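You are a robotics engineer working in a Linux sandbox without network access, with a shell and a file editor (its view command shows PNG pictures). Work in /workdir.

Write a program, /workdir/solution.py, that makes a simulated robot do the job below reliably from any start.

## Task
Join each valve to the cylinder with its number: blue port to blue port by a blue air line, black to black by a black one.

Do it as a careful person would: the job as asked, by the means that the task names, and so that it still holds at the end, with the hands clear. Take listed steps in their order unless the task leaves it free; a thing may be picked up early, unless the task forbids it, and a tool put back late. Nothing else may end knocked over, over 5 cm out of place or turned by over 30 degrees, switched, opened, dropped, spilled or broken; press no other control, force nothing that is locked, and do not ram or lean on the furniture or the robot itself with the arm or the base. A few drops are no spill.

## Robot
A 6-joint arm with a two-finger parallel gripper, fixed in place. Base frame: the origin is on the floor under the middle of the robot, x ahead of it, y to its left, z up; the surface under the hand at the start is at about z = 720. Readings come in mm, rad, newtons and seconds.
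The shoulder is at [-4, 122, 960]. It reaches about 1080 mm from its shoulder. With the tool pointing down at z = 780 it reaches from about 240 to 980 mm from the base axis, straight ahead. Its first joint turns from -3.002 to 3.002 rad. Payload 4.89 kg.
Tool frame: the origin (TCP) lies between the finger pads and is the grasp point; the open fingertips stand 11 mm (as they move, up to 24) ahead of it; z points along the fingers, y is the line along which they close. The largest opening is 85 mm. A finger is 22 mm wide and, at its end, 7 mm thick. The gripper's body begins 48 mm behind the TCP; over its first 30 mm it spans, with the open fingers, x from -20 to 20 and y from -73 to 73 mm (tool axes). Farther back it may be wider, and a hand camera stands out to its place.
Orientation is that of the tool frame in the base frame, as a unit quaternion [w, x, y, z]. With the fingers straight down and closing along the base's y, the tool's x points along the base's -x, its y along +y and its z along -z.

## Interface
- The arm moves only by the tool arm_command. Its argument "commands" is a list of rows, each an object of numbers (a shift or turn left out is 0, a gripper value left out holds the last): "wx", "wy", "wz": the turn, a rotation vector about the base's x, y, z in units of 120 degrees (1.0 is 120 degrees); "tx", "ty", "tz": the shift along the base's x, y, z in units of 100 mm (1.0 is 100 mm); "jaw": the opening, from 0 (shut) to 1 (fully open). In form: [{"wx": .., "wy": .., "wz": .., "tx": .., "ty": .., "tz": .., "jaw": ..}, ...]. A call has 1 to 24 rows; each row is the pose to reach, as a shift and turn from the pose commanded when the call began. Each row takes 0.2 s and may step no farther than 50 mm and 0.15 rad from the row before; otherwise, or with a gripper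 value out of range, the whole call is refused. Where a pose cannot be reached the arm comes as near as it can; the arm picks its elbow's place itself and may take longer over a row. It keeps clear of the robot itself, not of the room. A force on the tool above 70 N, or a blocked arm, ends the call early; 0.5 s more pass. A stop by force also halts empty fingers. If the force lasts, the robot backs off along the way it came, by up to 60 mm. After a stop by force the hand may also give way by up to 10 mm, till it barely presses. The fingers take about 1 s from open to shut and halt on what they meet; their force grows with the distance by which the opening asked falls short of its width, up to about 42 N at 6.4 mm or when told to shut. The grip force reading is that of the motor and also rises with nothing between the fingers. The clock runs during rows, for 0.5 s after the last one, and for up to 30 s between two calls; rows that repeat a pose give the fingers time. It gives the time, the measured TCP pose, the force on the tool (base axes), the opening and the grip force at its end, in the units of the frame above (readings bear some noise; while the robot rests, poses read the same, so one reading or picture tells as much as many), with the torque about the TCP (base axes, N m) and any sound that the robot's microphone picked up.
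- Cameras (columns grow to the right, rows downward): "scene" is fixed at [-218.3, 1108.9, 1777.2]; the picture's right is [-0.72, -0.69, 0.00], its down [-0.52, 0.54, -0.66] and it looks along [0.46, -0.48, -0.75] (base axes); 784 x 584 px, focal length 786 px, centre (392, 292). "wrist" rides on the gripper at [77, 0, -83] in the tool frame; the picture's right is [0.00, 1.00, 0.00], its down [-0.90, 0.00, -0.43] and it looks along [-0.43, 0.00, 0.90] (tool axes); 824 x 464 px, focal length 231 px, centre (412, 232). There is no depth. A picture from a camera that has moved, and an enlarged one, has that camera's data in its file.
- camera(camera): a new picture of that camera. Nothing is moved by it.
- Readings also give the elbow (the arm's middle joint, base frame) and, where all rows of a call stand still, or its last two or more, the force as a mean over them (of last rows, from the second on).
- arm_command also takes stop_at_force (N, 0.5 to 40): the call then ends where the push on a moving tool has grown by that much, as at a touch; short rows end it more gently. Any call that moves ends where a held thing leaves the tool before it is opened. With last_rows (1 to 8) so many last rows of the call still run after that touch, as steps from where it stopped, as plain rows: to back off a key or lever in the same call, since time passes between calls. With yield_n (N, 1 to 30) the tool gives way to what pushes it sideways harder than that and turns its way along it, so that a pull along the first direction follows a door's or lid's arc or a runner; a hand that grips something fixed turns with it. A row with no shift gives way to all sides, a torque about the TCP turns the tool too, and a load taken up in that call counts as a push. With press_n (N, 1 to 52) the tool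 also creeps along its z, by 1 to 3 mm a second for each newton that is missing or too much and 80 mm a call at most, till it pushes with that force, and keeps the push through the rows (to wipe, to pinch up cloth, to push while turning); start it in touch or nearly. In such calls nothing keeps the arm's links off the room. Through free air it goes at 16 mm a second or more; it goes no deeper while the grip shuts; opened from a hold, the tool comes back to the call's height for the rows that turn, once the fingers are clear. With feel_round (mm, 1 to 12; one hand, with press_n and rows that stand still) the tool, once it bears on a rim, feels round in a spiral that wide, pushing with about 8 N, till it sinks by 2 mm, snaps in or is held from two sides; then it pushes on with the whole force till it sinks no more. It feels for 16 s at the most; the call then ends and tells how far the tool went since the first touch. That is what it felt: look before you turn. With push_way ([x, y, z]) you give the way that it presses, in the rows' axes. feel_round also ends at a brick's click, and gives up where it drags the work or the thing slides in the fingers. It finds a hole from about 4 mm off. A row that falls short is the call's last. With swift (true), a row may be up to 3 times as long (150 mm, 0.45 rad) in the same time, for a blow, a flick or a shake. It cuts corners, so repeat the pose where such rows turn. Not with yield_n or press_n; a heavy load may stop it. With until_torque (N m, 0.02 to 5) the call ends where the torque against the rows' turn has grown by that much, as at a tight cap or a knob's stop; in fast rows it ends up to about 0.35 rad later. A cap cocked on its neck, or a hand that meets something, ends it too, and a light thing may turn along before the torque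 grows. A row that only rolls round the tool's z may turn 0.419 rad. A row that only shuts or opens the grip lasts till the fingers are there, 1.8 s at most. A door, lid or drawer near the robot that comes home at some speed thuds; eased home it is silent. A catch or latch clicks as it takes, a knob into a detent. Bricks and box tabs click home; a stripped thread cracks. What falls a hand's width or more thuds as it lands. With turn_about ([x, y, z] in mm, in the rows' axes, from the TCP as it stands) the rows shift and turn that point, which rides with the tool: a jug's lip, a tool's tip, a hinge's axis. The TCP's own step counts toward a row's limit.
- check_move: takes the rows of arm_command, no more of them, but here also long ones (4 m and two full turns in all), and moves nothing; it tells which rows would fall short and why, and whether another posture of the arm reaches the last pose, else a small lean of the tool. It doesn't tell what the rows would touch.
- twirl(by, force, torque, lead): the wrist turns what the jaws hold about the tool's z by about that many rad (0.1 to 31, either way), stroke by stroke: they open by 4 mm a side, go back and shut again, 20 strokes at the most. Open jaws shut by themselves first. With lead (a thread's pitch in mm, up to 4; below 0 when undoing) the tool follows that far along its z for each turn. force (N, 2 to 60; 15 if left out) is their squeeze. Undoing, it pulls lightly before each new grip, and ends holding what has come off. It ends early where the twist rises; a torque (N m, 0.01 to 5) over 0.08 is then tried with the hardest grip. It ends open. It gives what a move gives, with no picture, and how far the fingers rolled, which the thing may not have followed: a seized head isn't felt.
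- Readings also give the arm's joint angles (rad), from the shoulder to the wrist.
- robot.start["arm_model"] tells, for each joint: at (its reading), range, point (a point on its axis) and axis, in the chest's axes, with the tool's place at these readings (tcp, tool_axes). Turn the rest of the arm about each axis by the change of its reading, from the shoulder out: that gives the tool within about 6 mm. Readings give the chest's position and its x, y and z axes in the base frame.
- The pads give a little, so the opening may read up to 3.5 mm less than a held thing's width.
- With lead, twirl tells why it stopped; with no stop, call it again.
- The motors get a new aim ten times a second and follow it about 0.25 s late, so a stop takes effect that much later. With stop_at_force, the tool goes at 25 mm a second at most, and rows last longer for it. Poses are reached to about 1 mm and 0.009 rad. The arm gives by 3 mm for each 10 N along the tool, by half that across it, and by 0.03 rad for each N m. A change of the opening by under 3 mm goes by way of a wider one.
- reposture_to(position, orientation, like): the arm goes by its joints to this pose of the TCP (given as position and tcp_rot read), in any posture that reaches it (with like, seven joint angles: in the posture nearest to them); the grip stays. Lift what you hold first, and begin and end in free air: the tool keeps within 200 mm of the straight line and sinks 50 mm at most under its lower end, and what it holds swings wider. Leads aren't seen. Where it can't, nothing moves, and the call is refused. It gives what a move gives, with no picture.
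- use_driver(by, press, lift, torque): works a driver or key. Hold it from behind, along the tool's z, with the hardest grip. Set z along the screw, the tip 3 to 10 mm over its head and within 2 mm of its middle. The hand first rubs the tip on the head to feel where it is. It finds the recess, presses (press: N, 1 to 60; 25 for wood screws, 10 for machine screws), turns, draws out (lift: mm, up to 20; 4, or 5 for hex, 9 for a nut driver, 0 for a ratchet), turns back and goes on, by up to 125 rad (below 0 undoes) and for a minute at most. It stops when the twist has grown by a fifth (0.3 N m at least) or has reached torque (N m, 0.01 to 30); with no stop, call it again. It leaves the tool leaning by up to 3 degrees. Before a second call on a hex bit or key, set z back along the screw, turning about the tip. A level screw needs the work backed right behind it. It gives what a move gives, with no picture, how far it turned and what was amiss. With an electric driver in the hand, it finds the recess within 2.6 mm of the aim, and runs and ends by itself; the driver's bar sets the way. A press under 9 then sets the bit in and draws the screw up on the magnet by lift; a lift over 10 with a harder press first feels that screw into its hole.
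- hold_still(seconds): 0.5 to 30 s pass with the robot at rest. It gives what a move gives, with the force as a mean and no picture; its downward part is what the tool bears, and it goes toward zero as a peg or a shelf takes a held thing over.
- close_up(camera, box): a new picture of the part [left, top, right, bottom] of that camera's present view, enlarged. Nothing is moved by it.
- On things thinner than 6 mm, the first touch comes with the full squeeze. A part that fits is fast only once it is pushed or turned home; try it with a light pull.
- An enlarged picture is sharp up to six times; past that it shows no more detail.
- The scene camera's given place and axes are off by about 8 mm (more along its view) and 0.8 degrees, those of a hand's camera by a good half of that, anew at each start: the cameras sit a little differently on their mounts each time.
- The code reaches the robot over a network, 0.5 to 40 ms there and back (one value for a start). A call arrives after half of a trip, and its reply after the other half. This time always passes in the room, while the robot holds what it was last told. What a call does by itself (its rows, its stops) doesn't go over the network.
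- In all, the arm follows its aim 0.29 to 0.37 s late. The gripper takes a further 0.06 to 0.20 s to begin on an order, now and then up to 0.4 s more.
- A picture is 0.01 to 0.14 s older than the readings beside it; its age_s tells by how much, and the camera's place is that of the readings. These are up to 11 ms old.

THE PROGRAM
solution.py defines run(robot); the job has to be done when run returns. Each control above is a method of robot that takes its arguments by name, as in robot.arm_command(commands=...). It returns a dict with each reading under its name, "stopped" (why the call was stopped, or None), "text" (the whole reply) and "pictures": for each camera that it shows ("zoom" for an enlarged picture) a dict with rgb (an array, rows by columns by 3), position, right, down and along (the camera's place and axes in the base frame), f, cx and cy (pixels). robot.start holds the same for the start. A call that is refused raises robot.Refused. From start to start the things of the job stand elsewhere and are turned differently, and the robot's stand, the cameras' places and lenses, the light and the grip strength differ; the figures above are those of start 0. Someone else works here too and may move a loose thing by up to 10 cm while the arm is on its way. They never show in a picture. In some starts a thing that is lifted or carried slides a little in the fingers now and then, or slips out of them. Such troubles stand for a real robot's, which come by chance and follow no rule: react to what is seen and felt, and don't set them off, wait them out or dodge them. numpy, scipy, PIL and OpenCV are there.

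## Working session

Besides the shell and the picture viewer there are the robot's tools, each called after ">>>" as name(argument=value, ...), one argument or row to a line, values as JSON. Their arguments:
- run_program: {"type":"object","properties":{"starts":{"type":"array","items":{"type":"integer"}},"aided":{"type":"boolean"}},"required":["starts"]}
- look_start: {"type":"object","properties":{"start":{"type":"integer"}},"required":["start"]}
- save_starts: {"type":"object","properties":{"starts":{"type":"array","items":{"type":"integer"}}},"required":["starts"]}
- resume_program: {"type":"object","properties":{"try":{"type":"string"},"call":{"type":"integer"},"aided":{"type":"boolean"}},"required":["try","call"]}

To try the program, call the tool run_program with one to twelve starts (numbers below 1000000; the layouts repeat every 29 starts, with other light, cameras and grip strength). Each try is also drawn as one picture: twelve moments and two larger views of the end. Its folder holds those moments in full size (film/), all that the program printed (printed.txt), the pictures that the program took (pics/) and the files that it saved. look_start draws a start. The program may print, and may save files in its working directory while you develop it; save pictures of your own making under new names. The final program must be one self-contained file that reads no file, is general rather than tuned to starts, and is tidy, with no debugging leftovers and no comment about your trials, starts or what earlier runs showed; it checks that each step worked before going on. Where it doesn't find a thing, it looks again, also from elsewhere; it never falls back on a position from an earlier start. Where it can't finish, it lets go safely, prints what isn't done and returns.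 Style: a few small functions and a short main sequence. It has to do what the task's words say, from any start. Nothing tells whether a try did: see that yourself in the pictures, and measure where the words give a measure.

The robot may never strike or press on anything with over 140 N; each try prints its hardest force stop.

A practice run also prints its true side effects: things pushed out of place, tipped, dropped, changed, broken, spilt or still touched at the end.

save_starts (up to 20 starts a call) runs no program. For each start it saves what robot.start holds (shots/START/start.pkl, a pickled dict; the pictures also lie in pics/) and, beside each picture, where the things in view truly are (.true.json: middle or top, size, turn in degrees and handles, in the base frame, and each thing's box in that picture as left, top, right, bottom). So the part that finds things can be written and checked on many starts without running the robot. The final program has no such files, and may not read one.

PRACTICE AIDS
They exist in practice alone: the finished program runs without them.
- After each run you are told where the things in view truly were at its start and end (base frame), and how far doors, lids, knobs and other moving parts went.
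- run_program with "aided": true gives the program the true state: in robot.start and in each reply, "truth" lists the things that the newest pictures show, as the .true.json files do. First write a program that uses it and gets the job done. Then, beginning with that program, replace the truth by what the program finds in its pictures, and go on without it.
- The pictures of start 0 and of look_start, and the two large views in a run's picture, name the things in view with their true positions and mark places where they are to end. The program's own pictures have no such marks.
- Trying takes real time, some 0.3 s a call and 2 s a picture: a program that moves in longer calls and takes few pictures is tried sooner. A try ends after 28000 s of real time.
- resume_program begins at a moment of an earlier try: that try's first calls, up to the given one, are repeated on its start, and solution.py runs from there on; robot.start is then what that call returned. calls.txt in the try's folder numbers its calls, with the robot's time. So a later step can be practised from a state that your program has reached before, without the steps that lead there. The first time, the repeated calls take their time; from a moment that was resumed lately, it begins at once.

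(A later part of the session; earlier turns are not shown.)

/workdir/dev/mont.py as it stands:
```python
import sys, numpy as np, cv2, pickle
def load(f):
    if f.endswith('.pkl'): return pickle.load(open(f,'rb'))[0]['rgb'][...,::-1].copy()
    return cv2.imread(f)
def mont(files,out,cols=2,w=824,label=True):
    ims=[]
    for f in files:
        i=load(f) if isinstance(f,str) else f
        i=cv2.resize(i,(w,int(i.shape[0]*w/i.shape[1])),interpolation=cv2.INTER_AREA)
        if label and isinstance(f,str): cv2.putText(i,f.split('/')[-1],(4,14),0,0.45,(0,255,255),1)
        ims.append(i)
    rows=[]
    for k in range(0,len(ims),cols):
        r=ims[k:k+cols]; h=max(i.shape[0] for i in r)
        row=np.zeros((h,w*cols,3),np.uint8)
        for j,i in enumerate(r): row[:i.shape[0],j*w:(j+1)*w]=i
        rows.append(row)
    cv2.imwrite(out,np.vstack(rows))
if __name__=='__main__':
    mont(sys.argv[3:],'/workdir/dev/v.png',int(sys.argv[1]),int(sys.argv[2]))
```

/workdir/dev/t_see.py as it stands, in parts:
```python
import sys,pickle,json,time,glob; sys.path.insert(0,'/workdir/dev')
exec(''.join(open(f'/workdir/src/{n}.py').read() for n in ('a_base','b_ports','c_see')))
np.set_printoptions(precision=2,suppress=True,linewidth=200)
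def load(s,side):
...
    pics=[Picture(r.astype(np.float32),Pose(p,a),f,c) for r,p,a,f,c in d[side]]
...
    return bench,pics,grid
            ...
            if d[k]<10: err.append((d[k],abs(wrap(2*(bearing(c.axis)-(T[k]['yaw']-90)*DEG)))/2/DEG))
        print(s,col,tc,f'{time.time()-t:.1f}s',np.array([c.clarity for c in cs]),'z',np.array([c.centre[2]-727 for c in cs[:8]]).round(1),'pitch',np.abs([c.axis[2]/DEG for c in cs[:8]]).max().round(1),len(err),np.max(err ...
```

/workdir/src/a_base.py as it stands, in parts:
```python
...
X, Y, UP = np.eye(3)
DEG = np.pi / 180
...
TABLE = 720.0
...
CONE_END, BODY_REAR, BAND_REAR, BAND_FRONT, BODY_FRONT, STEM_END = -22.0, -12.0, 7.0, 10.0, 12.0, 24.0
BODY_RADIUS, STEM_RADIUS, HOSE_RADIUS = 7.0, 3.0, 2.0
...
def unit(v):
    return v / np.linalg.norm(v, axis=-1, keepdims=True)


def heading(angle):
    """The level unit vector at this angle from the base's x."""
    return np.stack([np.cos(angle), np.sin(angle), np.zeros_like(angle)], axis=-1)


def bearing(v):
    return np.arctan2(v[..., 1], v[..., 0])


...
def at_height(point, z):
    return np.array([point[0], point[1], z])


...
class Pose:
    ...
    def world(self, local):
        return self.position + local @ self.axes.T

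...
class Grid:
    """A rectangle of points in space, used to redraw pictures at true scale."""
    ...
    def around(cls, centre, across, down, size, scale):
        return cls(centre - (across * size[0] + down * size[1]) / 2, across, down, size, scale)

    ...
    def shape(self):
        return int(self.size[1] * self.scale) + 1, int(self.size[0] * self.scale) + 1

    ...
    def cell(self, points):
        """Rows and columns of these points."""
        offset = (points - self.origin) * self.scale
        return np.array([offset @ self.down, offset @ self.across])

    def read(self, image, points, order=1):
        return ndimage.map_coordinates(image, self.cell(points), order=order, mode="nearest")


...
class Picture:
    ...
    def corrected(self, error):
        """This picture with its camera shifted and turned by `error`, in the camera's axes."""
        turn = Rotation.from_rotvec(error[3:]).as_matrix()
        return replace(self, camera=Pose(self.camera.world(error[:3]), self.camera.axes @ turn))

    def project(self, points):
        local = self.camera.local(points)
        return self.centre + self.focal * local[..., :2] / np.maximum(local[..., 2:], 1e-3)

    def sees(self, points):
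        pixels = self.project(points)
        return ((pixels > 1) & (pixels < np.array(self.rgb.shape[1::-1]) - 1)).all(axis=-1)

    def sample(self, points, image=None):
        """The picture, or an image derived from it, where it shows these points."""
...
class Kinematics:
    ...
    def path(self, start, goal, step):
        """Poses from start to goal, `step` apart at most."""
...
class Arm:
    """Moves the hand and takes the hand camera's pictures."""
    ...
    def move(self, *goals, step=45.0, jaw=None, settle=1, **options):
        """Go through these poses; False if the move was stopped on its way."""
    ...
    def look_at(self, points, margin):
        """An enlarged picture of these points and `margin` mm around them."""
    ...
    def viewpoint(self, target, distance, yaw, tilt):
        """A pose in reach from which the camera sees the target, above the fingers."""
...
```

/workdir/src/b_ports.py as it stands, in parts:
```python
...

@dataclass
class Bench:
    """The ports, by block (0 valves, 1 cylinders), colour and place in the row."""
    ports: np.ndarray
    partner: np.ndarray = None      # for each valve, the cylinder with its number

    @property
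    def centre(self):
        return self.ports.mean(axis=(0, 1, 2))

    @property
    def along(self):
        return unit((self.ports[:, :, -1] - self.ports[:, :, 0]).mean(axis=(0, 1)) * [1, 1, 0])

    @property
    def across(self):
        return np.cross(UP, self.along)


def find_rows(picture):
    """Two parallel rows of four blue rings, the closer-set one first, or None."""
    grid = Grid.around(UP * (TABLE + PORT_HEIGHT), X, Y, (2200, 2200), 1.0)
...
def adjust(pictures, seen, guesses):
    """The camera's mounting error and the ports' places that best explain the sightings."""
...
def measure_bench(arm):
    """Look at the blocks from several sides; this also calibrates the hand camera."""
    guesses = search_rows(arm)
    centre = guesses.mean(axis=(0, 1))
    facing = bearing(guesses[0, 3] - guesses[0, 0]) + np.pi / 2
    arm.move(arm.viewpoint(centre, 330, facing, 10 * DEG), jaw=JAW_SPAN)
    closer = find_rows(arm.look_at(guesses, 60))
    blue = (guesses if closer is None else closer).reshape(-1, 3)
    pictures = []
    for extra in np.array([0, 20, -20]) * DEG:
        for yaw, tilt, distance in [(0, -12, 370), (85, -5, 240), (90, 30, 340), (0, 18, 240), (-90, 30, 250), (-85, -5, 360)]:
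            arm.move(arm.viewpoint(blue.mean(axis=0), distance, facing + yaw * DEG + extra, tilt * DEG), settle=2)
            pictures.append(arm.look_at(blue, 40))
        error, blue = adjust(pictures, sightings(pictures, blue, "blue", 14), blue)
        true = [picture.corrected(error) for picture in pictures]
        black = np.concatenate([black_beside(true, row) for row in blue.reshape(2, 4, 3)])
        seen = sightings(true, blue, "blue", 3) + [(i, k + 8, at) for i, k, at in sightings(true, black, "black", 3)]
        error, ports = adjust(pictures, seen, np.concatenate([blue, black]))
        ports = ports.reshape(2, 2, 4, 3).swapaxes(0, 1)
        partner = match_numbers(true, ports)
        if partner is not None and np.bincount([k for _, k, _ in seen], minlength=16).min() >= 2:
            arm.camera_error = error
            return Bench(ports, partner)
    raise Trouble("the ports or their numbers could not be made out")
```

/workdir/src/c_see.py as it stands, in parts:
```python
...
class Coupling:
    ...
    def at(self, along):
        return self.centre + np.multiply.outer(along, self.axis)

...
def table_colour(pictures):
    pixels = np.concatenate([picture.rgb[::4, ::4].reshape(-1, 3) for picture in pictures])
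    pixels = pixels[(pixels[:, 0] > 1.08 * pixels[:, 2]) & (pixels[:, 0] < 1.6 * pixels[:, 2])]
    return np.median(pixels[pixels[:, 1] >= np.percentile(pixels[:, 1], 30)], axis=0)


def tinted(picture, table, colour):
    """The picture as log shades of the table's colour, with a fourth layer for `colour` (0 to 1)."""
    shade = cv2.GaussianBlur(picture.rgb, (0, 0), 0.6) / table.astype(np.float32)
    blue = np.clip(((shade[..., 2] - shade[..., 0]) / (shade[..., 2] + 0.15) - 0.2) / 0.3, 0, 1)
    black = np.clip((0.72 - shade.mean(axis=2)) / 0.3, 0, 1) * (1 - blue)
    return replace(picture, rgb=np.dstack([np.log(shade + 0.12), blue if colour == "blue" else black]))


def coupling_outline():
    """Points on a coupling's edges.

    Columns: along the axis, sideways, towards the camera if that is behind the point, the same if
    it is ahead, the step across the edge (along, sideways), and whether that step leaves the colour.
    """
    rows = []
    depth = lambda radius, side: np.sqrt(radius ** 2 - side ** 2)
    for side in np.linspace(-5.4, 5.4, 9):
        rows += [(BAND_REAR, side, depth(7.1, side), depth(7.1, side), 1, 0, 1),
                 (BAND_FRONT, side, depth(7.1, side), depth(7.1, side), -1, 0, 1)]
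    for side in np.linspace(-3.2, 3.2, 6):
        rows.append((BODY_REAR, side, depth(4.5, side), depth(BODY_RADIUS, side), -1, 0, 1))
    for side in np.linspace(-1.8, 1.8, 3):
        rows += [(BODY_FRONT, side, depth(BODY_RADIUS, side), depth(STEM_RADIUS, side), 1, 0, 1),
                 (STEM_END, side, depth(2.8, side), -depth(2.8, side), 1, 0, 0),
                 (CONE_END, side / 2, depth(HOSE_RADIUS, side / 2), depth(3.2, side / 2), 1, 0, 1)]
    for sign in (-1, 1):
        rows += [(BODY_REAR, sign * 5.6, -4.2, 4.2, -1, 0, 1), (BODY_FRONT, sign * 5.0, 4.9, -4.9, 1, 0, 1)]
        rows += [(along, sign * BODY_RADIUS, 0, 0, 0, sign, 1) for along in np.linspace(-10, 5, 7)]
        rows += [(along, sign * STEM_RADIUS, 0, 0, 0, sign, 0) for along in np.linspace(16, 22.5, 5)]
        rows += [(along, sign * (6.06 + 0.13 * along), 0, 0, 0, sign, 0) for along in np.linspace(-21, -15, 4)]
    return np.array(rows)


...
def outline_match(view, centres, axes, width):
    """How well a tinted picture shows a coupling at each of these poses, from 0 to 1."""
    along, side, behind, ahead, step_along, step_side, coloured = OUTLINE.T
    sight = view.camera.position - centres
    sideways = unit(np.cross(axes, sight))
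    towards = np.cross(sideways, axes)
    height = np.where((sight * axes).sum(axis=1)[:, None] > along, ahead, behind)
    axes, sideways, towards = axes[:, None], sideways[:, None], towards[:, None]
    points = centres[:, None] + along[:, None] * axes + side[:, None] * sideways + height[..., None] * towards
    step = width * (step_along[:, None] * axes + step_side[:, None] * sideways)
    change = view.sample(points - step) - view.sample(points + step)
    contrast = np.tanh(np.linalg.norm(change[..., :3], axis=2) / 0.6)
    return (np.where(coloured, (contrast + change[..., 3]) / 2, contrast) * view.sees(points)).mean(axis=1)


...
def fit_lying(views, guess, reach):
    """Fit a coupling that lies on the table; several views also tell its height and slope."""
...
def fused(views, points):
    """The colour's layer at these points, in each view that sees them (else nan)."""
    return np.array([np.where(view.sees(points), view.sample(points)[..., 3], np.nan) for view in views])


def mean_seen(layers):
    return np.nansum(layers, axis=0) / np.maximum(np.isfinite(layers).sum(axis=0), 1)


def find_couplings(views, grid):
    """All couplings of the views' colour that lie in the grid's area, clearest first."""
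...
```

```bash
cd /workdir && cat > dev/t_v.py <<'E'
exec(open('/workdir/dev/t_see.py').read().split("if __name__")[0])
for s in [21,9,10,0]:
    T=[x for x in json.load(open(f'/workdir/shots/{s}/pics/000_scene.true.json'))['things'] if x['name']=='hose coupling'][:8]
    bench,pics,grid=load(s,1)
    print(s,pickle.load(open(f'/workdir/runs/010_start{s}/survey.pkl','rb'))['err']*[1,1,1,57.3,57.3,57.3])
    tc=table_colour(pics); views=[tinted(p,tc,'blue') for p in pics]
    cs=find_couplings(views,grid)[:8]
    for v in views:
        out=[]
        for c in cs:
            t=min(T,key=lambda x:np.linalg.norm(c.at(1.)-x['centre']))
            if not v.sees(c.at(np.array([-25.,25]))).all(): continue
            f=fit_lying([v],Coupling(at_height(c.centre,727),unit(c.axis*[1,1,0])),2.0)
            d=f.at(1.)-t['centre']; out.append((d@bench.across,d@bench.along,f.clarity))
        if out: print('  ',len(out),np.mean(out,0),np.std(out,0),v.camera.position-bench.centre,v.camera.axes[:,2])
E
python3 dev/t_v.py
```

```text
21 [-1.87  5.58 -7.   -0.56 -0.31  0.78]
   6 [ 0.58 -0.69  0.49] [0.54 1.02 0.06] [-167.44  -41.36  338.45] [-0.38  0.4  -0.83]
   8 [0.49 0.48 0.49] [0.81 1.56 0.04] [-36.17  41.65 320.76] [-0.47  0.48 -0.74]
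   7 [-0.09  1.77  0.51] [0.41 1.57 0.03] [ 30.08 139.91 336.09] [-0.35  0.46 -0.82]
   2 [1.4  2.29 0.52] [0.24 0.13 0.02] [-336.79  262.89  341.54] [ 0.01  0.22 -0.98]
   2 [2.57 0.46 0.52] [0.04 0.11 0.  ] [-414.68  211.67  346.97] [-0.12  0.13 -0.98]
9 [-1.25 -1.3   3.71 -0.51  0.35  0.53]
   8 [ 0.45 -0.54  0.41] [0.38 0.52 0.05] [-168.04  -41.56  326.56] [-0.4   0.39 -0.83]
   8 [0.24 0.2  0.42] [0.3  0.53 0.05] [-39.19  38.53 305.44] [-0.47  0.47 -0.74]
   8 [0.43 1.01 0.42] [0.31 0.48 0.05] [ 47.35 169.36 328.17] [-0.4   0.39 -0.83]
   1 [0.8  0.92 0.5 ] [0. 0. 0.] [-240.38  290.1   321.61] [-0.02  0.43 -0.9 ]
   2 [1.51 0.34 0.39] [0.16 0.19 0.  ] [-328.16  254.75  330.73] [-0.02  0.22 -0.98]
   2 [ 2.17 -0.15  0.42] [0.3  0.22 0.  ] [-414.58  205.59  335.4 ] [-0.13  0.12 -0.98]
10 [ 2.93  0.8   3.69 -0.12  0.08  0.17]
   8 [ 0.98 -0.11  0.49] [0.24 0.3  0.05] [-171.33  -46.22  324.2 ] [-0.4   0.39 -0.83]
   8 [ 0.23 -0.76  0.5 ] [0.45 0.26 0.02] [-41.34  36.51 310.85] [-0.47  0.46 -0.75]
   7 [ 0.06 -1.3   0.56] [0.29 0.21 0.04] [ 41.27 166.88 324.99] [-0.4   0.39 -0.83]
   4 [-0.05 -0.21  0.53] [0.16 0.4  0.01] [-332.09  248.84  332.8 ] [-0.01  0.22 -0.98]
0 [ 2.23  2.57 -4.77 -0.08 -0.15 -0.04]
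   8 [-0.19 -0.83  0.4 ] [0.5  0.16 0.05] [-168.06  -47.2   334.76] [-0.39  0.39 -0.83]
   8 [ 0.09 -1.    0.38] [0.39 0.12 0.05] [-39.64  36.77 317.04] [-0.46  0.47 -0.75]
   8 [ 0.22 -0.33  0.42] [0.61 0.17 0.04] [ 28.3  135.3  331.64] [-0.35  0.45 -0.82]
   2 [ 0.18 -0.67  0.57] [0.29 0.06 0.02] [-258.99  257.66  317.51] [ 0.01  0.51 -0.86]
   5 [ 0.63 -0.62  0.47] [0.74 0.17 0.03] [-348.77  221.07  335.48] [ 0.03  0.29 -0.96]
   4 [ 0.16 -1.44  0.46] [0.79 0.16 0.02] [-418.15  204.58  343.68] [-0.11  0.12 -0.99]
```

```bash
cd /workdir && cat > dev/t_cal.py <<'E'
exec(open('/workdir/dev/t_see.py').read().split("if __name__")[0])
class R: start=pickle.load(open('/workdir/shots/21/start.pkl','rb'))
arm=Arm(R); bench,_,_=load(21,1); P=bench.ports.reshape(-1,3); c=bench.ports[:,0].mean((0,1)); facing=bearing(bench.across)
rng=np.random.default_rng(0)
def trial(V):
    pics=[]
    for yaw,tilt,d,off in V:
        y=facing+yaw*DEG
        pose=arm.viewpoint(c+off*heading(y+np.pi/2),d,y,tilt*DEG)
        cam=Pose(pose.world(arm.mount.position),pose.axes@arm.mount.axes)
        p=replace(arm.full_view,camera=cam); assert p.sees(P).all(); px=p.project(P)
        k=min(6,(np.array([824,464])/(np.ptp(px,axis=0)+50)).min()); pics.append(replace(p,focal=p.focal*k))
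    low=min(p.camera.position[2] for p in pics)
    E=[]
    for _ in range(12):
        seen=[]
        for i,p in enumerate(pics):
            q=p.corrected(np.r_[rng.normal(0,.1,3),rng.normal(0,1e-4,3)]).project(P)+rng.normal(0,.15,(16,2))
            seen+=[(i,k,q[k]) for k in range(16)]
        e,Q=adjust(pics,seen,P); E.append(np.r_[e[:3],e[3:]/DEG,np.linalg.norm(Q-P,axis=1).max()])
    print(np.sqrt(np.mean(np.square(E),0)),low)
trial([(0,-12,370,0),(85,-5,240,0),(90,30,340,0),(0,18,240,0),(-90,30,250,0),(-85,-5,360,0)])
trial([(0,-12,370,0),(0,0,280,190),(85,-5,330,170),(90,30,260,0),(0,18,240,0),(-90,30,260,0),(-85,-5,330,170),(0,0,280,-190)])
trial([(0,-15,400,0),(0,0,300,220),(90,20,260,0),(0,18,240,0),(-90,20,260,0),(0,0,300,-220)])
trial([(0,-15,400,0),(0,0,300,220),(90,0,300,200),(90,25,260,-100),(0,18,240,0),(-90,25,260,100),(-90,0,300,-200),(0,0,300,-220)])
E
python3 dev/t_cal.py
```

```text
[0.12 0.17 0.31 0.03 0.04 0.12 0.55] 996.3121478375632
[0.14 0.19 0.19 0.03 0.03 0.02 0.29] 1001.4395986240538
[0.2  0.26 0.38 0.06 0.03 0.02 0.5 ] 1001.4395986240538
[0.12 0.1  0.24 0.02 0.02 0.02 0.35] 1001.4395986240538
```

```bash
cd /workdir && python3 - <<'E'
s=open('src/b_ports.py').read()
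old=s[s.index("        for yaw, tilt, distance in"):s.index("        error, blue = adjust(")]
new='''        for yaw, tilt, distance, aside in CALIBRATION_VIEWS:
            yaw = facing + yaw * DEG + extra
            target = blue.mean(axis=0) + aside * heading(yaw + np.pi / 2)
            arm.move(arm.viewpoint(target, distance, yaw, tilt * DEG))
            pictures.append(arm.look_at(blue, 40))
'''
s=s.replace(old,new).replace('"blue", 14)','"blue", 16)')
s=s.replace('''@dataclass
class Bench:''','''# Yaw and tilt in degrees, distance, and how far to the side of the ports the camera aims.
CALIBRATION_VIEWS = [(0, -15, 400, 0), (0, 0, 300, 220), (90, 0, 300, 200), (90, 25, 260, -100),
                     (0, 18, 240, 0), (-90, 25, 260, 100), (-90, 0, 300, -200), (0, 0, 300, -220)]


@dataclass
class Bench:''')
open('src/b_ports.py','w').write(s)

s=open('src/c_see.py').read()
old=s[s.index("def tinted"):s.index("def coupling_outline")]
new='''@dataclass
class View(Picture):
    """A picture prepared for one colour of line."""
    layers: np.ndarray      # red, green and blue as log shades of the table, and how much a pixel has the colour
    relief: np.ndarray      # stands out by about 1 on a hose of the colour


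def prepared(pictures, colour):
    table = table_colour(pictures).astype(np.float32)
    views = []
    for picture in pictures:
        shade = cv2.GaussianBlur(picture.rgb, (0, 0), 0.6) / table
        log = np.log(shade + 0.12)
        blue = np.clip(((shade[..., 2] - shade[..., 0]) / (shade[..., 2] + 0.15) - 0.2) / 0.3, 0, 1)
        black = np.clip((0.72 - shade.mean(axis=2)) / 0.3, 0, 1) * (1 - blue)
        share, relief = (blue, log[..., 2] - log[..., 0]) if colour == "blue" else (black, -log.max(axis=2))
        views.append(View(picture.rgb, picture.camera, picture.focal, picture.centre, np.dstack([log, share]), relief / 0.4))
    return views


'''
s=s.replace(old,new)
s=s.replace("view.sample(points - step) - view.sample(points + step)","view.sample(points - step, view.layers) - view.sample(points + step, view.layers)")
s=s.replace("view.sample(points)[..., 3]","view.sample(points, view.layers)[..., 3]").replace("a tinted picture","a view")
open('src/c_see.py','w').write(s)
E
cat > src/d_hose.py <<'E'
# ---------------------------------------------------------------- hoses

HOSE_LENGTH, HOSE_STEP = 375.0, 5.0
HOSE_TURNS = np.array(list(itertools.product([0, 0.06, -0.06, 0.15, -0.15, 0.3, -0.3], [0, 0.09, -0.09, 0.22, -0.22])))


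@dataclass
class Line:
    ends: tuple
    hose: np.ndarray        # points along its middle, from the first end to the second
    score: float


def hose_match(views, points, ways):
    """How well the views show a hose through these points in these directions, up to 1."""
    total, count = np.zeros(len(points)), np.zeros(len(points))
    for view in views:
        seen = view.sees(points)
        if seen.any():
            side = unit(np.cross(ways[seen], view.camera.position - points[seen]))
            across = points[seen] + np.multiply.outer([-3.6, -0.9, 0.9, 3.6], side)
            relief = view.sample(across, view.relief)
            edges = np.tanh(relief[1:3].min(axis=0) - relief[[0, 3]])
            total[seen] += 0.65 * edges.max(axis=0) + 0.35 * edges.min(axis=0)
            count += seen
    return total / (count + 0.3)


def best_per_cell(keys, most):
    """Indices of the first `most` rows of each kind."""
    codes = np.floor(keys).astype(np.int64) @ 1021 ** np.arange(keys.shape[1])
    order = np.argsort(codes, kind="stable")
    rank = np.arange(len(order)) - np.searchsorted(codes[order], codes[order])
    return np.sort(order[rank < most])


def follow_hose(views, start):
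    """A beam search along the hose. For each step: points, directions, scores and each one's forerunner."""
    points, ways, scores, recent = start.at([CONE_END]), -start.axis[None], np.zeros(1), np.ones(1)
    steps = [(points, ways, scores, [0])]
    for count in range(int(HOSE_LENGTH / HOSE_STEP) + 4):
        side = unit(np.cross(ways, UP + 0.01 * X))
        turned = unit(ways[:, None] + HOSE_TURNS @ np.stack([side, np.cross(side, ways)], axis=1)).reshape(-1, 3)
        before = np.repeat(np.arange(len(points)), len(HOSE_TURNS))
        reached = points[before] + HOSE_STEP * turned
        match = hose_match(views, reached - turned, turned)
        bending = np.tile(3 * (HOSE_TURNS ** 2).sum(axis=1), len(points)) * (count > 0)
        height = reached[:, 2] - TABLE - HOSE_RADIUS
        total = scores[before] + match - bending - 0.004 * np.clip(np.abs(height), 0, 12)
        lately = 0.75 * recent[before] + 0.25 * match
        keep = np.argsort(-total)
        keep = keep[lately[keep] > 0.12]
        keep = keep[best_per_cell(np.column_stack([reached[keep] / 1.5, turned[keep] / 0.2]), 1)]
        keep = keep[best_per_cell(reached[keep] / 12, 14)][:160]
        if not len(keep):
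            break
        points, ways, scores, recent = reached[keep], turned[keep], total[keep], lately[keep]
        steps.append((points, ways, scores, before[keep]))
    return steps


def line_between(steps, start, end):
    """The best of the followed courses that runs into the coupling `end` at the hose's length, or None."""
    best = None
    for count, (points, ways, scores, _) in enumerate(steps):
        gap = end.at(CONE_END) - points
        ahead = gap @ end.axis
        aside = np.linalg.norm(np.cross(gap, end.axis), axis=1)
        excess = count * HOSE_STEP + ahead - HOSE_LENGTH
        fits = (ahead > 0) & (ahead < 12) & (aside < 4) & (ways @ end.axis > 0.8) & (np.abs(excess) < LT)
        if fits.any():
            worth = np.where(fits, (scores - aside / 4 - (excess / LS) ** 2) / count, -np.inf)
            if best is None or worth.max() > best[0]:
                best = worth.max(), count, worth.argmax()
    if best is None:
        return None
    score, count, index = best
    hose = [end.at(CONE_END)]
    for points, _, _, before in steps[count::-1]:
        hose.append(points[index])
        index = before[index]
    return Line((start, end), np.array(hose[::-1]), score)
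LT,LS=40,100
E
cat > dev/t_hose.py <<'E'
import sys,pickle,json,time,glob; sys.path.insert(0,'/workdir/dev')
exec(''.join(open(f'/workdir/src/{n}.py').read() for n in ('a_base','b_ports','c_see','d_hose')))
from mont import mont
np.set_printoptions(precision=2,suppress=True,linewidth=200)
def load(s,side):
    d=pickle.load(open(f'/workdir/runs/010_start{s}/survey.pkl','rb')); bench=Bench(d['bench'])
    pics=[Picture(r.astype(np.float32),Pose(p,a),f,c) for r,p,a,f,c in d[side]]
    grid=Grid.around(at_height(bench.centre+side*330*bench.along,TABLE),bench.along,bench.across,(560,680),1.5)
    return bench,pics,grid
def ortho(pics,grid,z=2):
    P=grid.points()+UP*z
    im=mean_seen(np.array([np.where(p.sees(P)[...,None],p.sample(P),np.nan) for p in pics]))
    return np.ascontiguousarray(np.clip(im*1.2,0,255).astype(np.uint8)[...,::-1])
PAL=[(0,0,255),(0,200,0),(255,0,255),(0,255,255),(255,255,255),(0,128,255)]
def draw(im,grid,pts,col):
    cv2.polylines(im,[np.round(grid.cell(pts)[::-1].T*16).astype(np.int32)],False,col,1,cv2.LINE_AA,4)
if __name__=='__main__':
  ims=[]
  for s in [0,9,10,17,21,25,7,14]:
    for side,col in ((1,'blue'),(-1,'black')):
        bench,pics,grid=load(s,side)
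        views=prepared(pics,col); cs=find_couplings(views,grid)[:8]; t=time.time()
        im=ortho(pics,grid); out=[]
        for i,c in enumerate(cs):
            st=follow_hose(views,c)
            for j,e in enumerate(cs):
                l=line_between(st,c,e) if i!=j else None
                if l: out.append((min(i,j),max(i,j),l.score,np.linalg.norm(np.diff(l.hose,axis=0),axis=1).sum(),l))
        print(s,col,f'{time.time()-t:.1f}s',' '.join(f'{a}{b}:{sc:.2f}/{L:.0f}' for a,b,sc,L,_ in sorted(out,key=lambda o:o[:2])))
        used=set();k=0
        for a,b,sc,L,l in sorted(out,key=lambda o:-o[2]):
            if not {a,b}&used: used|={a,b}; draw(im,grid,l.hose,PAL[k]); k+=1
        for i,c in enumerate(cs): cv2.putText(im,str(i),tuple(int(x) for x in grid.cell(c.at(34.))[::-1]),0,.7,(0,0,255),2)
        cv2.imwrite(f'/workdir/dev/o_{s}_{col}.png',im[60:-60,:750])
E
python3 dev/t_hose.py
```

```text
0 blue 5.2s 02:0.78/396 02:0.78/397 13:0.78/397 45:0.80/396 45:0.80/397 67:0.77/397 67:0.77/396
0 black 5.2s 04:0.58/342 14:0.61/400 14:0.60/399 37:0.60/401 37:0.60/402 56:0.68/401 56:0.67/401
9 blue 5.8s 02:0.72/395 02:0.72/396 15:0.77/397 15:0.78/396 34:0.74/397 34:0.72/396 67:0.73/396 67:0.73/396
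9 black 5.6s 13:0.63/401 25:0.58/401 67:0.64/403 67:0.65/401
10 blue 5.8s 01:0.84/394 01:0.84/396 26:0.83/395 26:0.83/395 37:0.82/396 37:0.82/395 45:0.85/394 45:0.85/395
10 black 5.5s 01:0.65/401 01:0.64/402 23:0.58/401 23:0.59/401 46:0.72/400 46:0.72/400 57:0.64/401 57:0.65/400
17 blue 5.4s 02:0.82/395 02:0.82/395 13:0.82/397 13:0.83/396 45:0.75/396 45:0.75/395 67:0.80/395 67:0.79/396
17 black 5.4s 37:0.71/399 37:0.72/400 56:0.63/400
21 blue 5.4s 02:0.65/401 13:0.67/397 13:0.68/397 45:0.68/394 45:0.68/394 67:0.69/395 67:0.68/395
21 black 5.5s 12:0.62/402 12:0.60/405 45:0.58/402 45:0.58/401 47:0.53/403 67:0.54/398 67:0.53/400
25 blue 5.5s 05:0.67/395 05:0.67/395 12:0.78/395 12:0.77/398 34:0.71/397 67:0.75/395 67:0.75/395
25 black 5.3s 01:0.65/402 01:0.65/401 24:0.58/402 35:0.63/401 35:0.63/401 67:0.51/404
7 blue 5.5s 03:0.81/396 03:0.81/396 12:0.81/396 12:0.80/396 45:0.76/396 45:0.76/397 67:0.77/398 67:0.79/396
7 black 5.5s 01:0.70/401 01:0.72/400 23:0.65/400 23:0.66/401 45:0.61/400 45:0.61/398 67:0.66/401 67:0.67/401
14 blue 5.5s 01:0.81/396 01:0.82/396 23:0.83/396 23:0.84/395 46:0.80/397 46:0.81/397 57:0.82/396 57:0.83/395
14 black 5.4s 02:0.71/401 02:0.71/400 13:0.67/403 13:0.67/402 45:0.77/400 45:0.77/400 67:0.70/401 67:0.70/401
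```

```bash
cd /workdir && python3 dev/mont.py 3 620 dev/o_0_black.png dev/o_9_black.png dev/o_17_black.png dev/o_21_black.png dev/o_25_black.png dev/o_0_blue.png
```

```text
(no output)
```

View /workdir/dev/v.png

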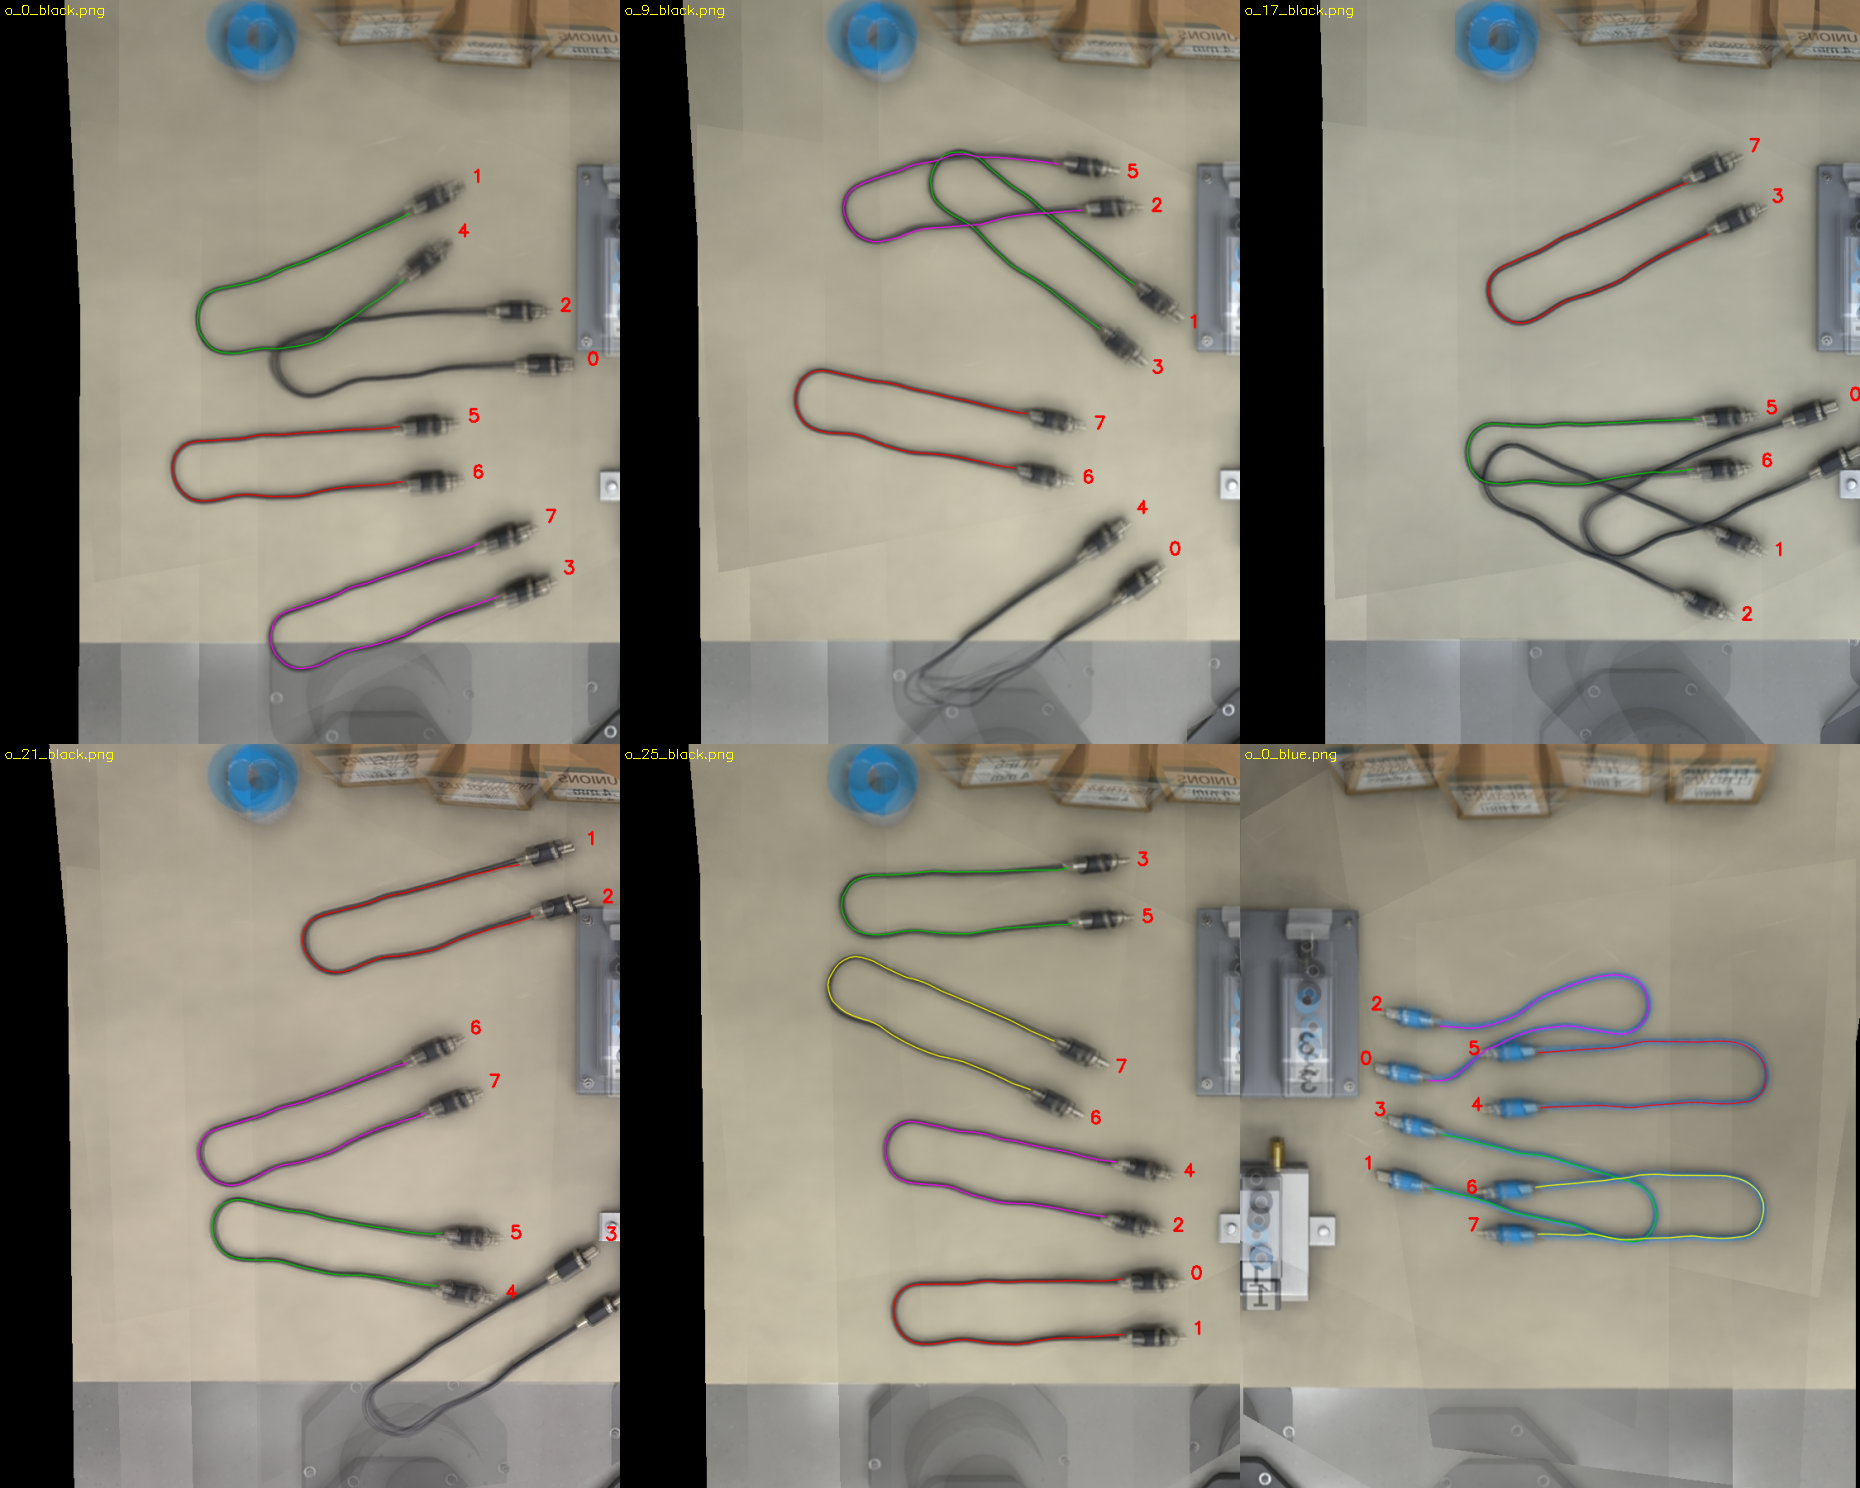

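```bash
cd /workdir && sed -i 's/HOSE_LENGTH, HOSE_STEP = 375.0/HOSE_LENGTH, HOSE_STEP = 398.0/; s/^LT,LS=40,100//; s/< LT)/< 18)/; s/excess \/ LS/excess \/ 7/' src/d_hose.py && python3 - <<'E'
s=open('/workdir/dev/t_hose.py').read()
s=s.replace("used=set();k=0","used=set();k=0;LL=[]").replace("k+=1\n","k+=1; LL.append((a,b,l))\n")
s+='''        for (a,b,l),(c,d,m) in itertools.combinations(LL,2):
            dist,idx=cKDTree(m.hose[:,:2]).query(l.hose[:,:2]); lab,n=ndimage.label(dist<3.2)
            if n: print('     cross',a,b,'vs',c,d,[ (int((lab==q).sum()),float(np.mean((l.hose[:,2]-m.hose[idx,2])[lab==q]).round(1))) for q in range(1,n+1)])
'''
open('/workdir/dev/t_hose.py','w').write(s)
E
python3 dev/t_hose.py
```

```text
0 blue 5.8s 02:0.78/396 02:0.78/397 13:0.78/397 45:0.80/396 45:0.80/397 67:0.77/397 67:0.77/396
     cross 1 3 vs 6 7 [(3, -2.3), (11, -1.6)]
0 black 5.8s 14:0.61/400 14:0.60/399 37:0.60/401 37:0.59/402 56:0.68/401 56:0.67/401
9 blue 5.7s 02:0.71/395 02:0.72/396 15:0.77/397 15:0.78/396 34:0.74/397 34:0.72/396 67:0.73/396 67:0.73/396
     cross 3 4 vs 0 2 [(11, -3.5)]
     cross 6 7 vs 0 2 [(2, -5.0), (1, -4.7)]
9 black 5.9s 13:0.62/401 25:0.58/401 67:0.64/403 67:0.65/401
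     cross 1 3 vs 2 5 [(1, -3.9), (8, -0.9), (2, -3.4)]
10 blue 6.1s 01:0.84/394 01:0.84/396 26:0.83/395 26:0.83/395 37:0.82/396 37:0.81/395 45:0.84/394 45:0.85/395
     cross 0 1 vs 2 6 [(1, 2.5)]
10 black 6.1s 01:0.64/401 01:0.64/402 23:0.58/401 23:0.59/401 46:0.72/400 46:0.72/400 57:0.64/401 57:0.65/400
     cross 5 7 vs 2 3 [(2, -3.6), (1, -2.9), (2, -3.3), (1, -7.1)]
17 blue 5.9s 02:0.82/395 02:0.82/395 13:0.82/397 13:0.83/396 45:0.74/396 45:0.74/395 67:0.80/395 67:0.79/396
17 black 5.8s 25:0.60/414 25:0.61/414 37:0.71/399 37:0.72/400 56:0.63/400
21 blue 5.8s 02:0.65/401 13:0.67/397 13:0.68/397 45:0.68/394 45:0.67/394 67:0.69/395 67:0.68/395
     cross 6 7 vs 0 2 [(2, -3.1)]
21 black 5.9s 12:0.62/402 12:0.59/405 45:0.57/402 45:0.58/401 47:0.53/403 56:0.50/408 67:0.54/398 67:0.53/400
25 blue 6.0s 05:0.67/395 05:0.67/395 12:0.78/395 12:0.77/398 34:0.71/397 67:0.75/395 67:0.75/395
     cross 6 7 vs 3 4 [(7, -0.8)]
25 black 5.8s 01:0.65/402 01:0.65/401 24:0.57/402 35:0.63/401 35:0.63/402 67:0.50/404
7 blue 5.6s 03:0.81/396 03:0.81/396 12:0.81/396 12:0.80/396 45:0.76/396 45:0.76/397 67:0.77/398 67:0.79/396
7 black 5.8s 01:0.70/402 01:0.71/400 23:0.65/400 23:0.66/401 45:0.61/400 45:0.61/398 67:0.66/401 67:0.67/401
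14 blue 5.7s 01:0.81/396 01:0.81/396 23:0.83/396 23:0.83/395 46:0.80/397 46:0.81/397 57:0.82/396 57:0.83/395
14 black 5.8s 02:0.71/401 02:0.71/400 13:0.66/403 13:0.67/402 45:0.77/400 45:0.77/400 67:0.70/401 67:0.70/401
     cross 0 2 vs 1 3 [(2, -2.5), (1, -4.5)]
```

```bash
cd /workdir && cat > dev/t_beam.py <<'E'
exec(open('/workdir/dev/t_hose.py').read().split("if __name__")[0])
ims=[]
for s,idx in [(0,(0,2)),(9,(0,4)),(17,(0,1)),(21,(0,3))]:
    bench,pics,grid=load(s,-1); views=prepared(pics,'black'); cs=find_couplings(views,grid)[:8]
    for i in idx:
        st=follow_hose(views,cs[i]); im=ortho(pics,grid)
        for k,(p,w,sc,b) in enumerate(st):
            for q,x in zip(grid.cell(p)[::-1].T[::-1],sc[::-1]): cv2.circle(im,tuple(int(v) for v in q),0,(0,0,255) if x>sc.max()-2 else (255,0,0),-1)
        print(s,i,len(st),'z',[int(p[0,2]-722) for p,_,_,_ in st[::4]],'sc',np.diff([sc[0] for _,_,sc,_ in st[::4]])/4)
        c=grid.cell(cs[i].at(-80.)).astype(int); ims.append(im[max(0,c[0]-190):c[0]+190,max(0,c[1]-230):c[1]+230])
mont(ims,'/workdir/dev/v.png',4,460)
E
python3 dev/t_beam.py
```

```text
0 0 84 z [5, 4, 1, 0, 0, 0, 1, 0, 0, 0, 2, 4, 2, -22, -35, -50, -69, -86, -103, -122, -141] sc [ 0.7   0.71  0.76  0.77  0.76  0.77  0.72  0.74  0.63  0.6   0.5  -0.02 -0.2   0.1   0.18  0.13  0.16  0.15  0.21  0.15]
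0 2 84 z [5, 3, 2, 1, 0, 0, 1, 2, 1, 0, -2, 0, 0, 0, 0, 1, 0, 0, 1, 0, 0] sc [0.69 0.7  0.75 0.77 0.73 0.52 0.52 0.36 0.34 0.57 0.67 0.59 0.56 0.61 0.56 0.7  0.71 0.73 0.76 0.75]
9 0 84 z [4, 4, 2, -1, -4, -10, -18, -21, -27, -33, -37, -74, -93, -110, -130, -149, -167, -185, -203, -221, -241] sc [0.66 0.64 0.71 0.64 0.53 0.56 0.41 0.37 0.28 0.08 0.1  0.23 0.17 0.2  0.27 0.34 0.24 0.23 0.24 0.14]
9 4 84 z [5, 4, 3, 0, 1, 0, -1, -1, -5, -11, -23, -32, -48, -58, -76, -93, -115, -130, -148, -167, -186] sc [0.61 0.64 0.68 0.7  0.71 0.64 0.44 0.45 0.4  0.32 0.39 0.05 0.23 0.33 0.15 0.26 0.28 0.28 0.17 0.1 ]
17 0 84 z [2, 2, 0, -1, -1, -1, 0, 2, 4, 4, 0, -1, -2, -1, -1, -1, -2, -2, -1, -1, 0] sc [0.72 0.7  0.76 0.77 0.74 0.64 0.46 0.55 0.54 0.59 0.75 0.75 0.37 0.49 0.58 0.56 0.72 0.76 0.76 0.76]
17 1 84 z [4, 1, -1, 0, -2, -1, -2, -2, -2, -1, 2, 2, -2, -1, -3, -2, -2, -2, -2, -1, -1] sc [0.32 0.72 0.79 0.7  0.39 0.63 0.73 0.76 0.67 0.56 0.34 0.48 0.53 0.58 0.73 0.76 0.77 0.75 0.78 0.79]
21 0 84 z [2, 0, 1, 0, 0, -2, -5, -8, -12, -14, -18, -21, -90, -109, -127, -147, -106, -122, -137, -152, -167] sc [0.64 0.7  0.75 0.7  0.69 0.66 0.51 0.54 0.24 0.16 0.18 0.14 0.24 0.21 0.24 0.22 0.3  0.3  0.3  0.28]
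21 3 84 z [3, 3, 0, -1, -2, -1, 0, -1, -1, -2, -10, -17, -34, -56, -71, -85, -100, -114, -129, -145, -160] sc [0.62 0.62 0.65 0.68 0.66 0.64 0.7  0.67 0.34 0.1  0.33 0.17 0.17 0.26 0.28 0.28 0.29 0.3  0.29 0.29]
```

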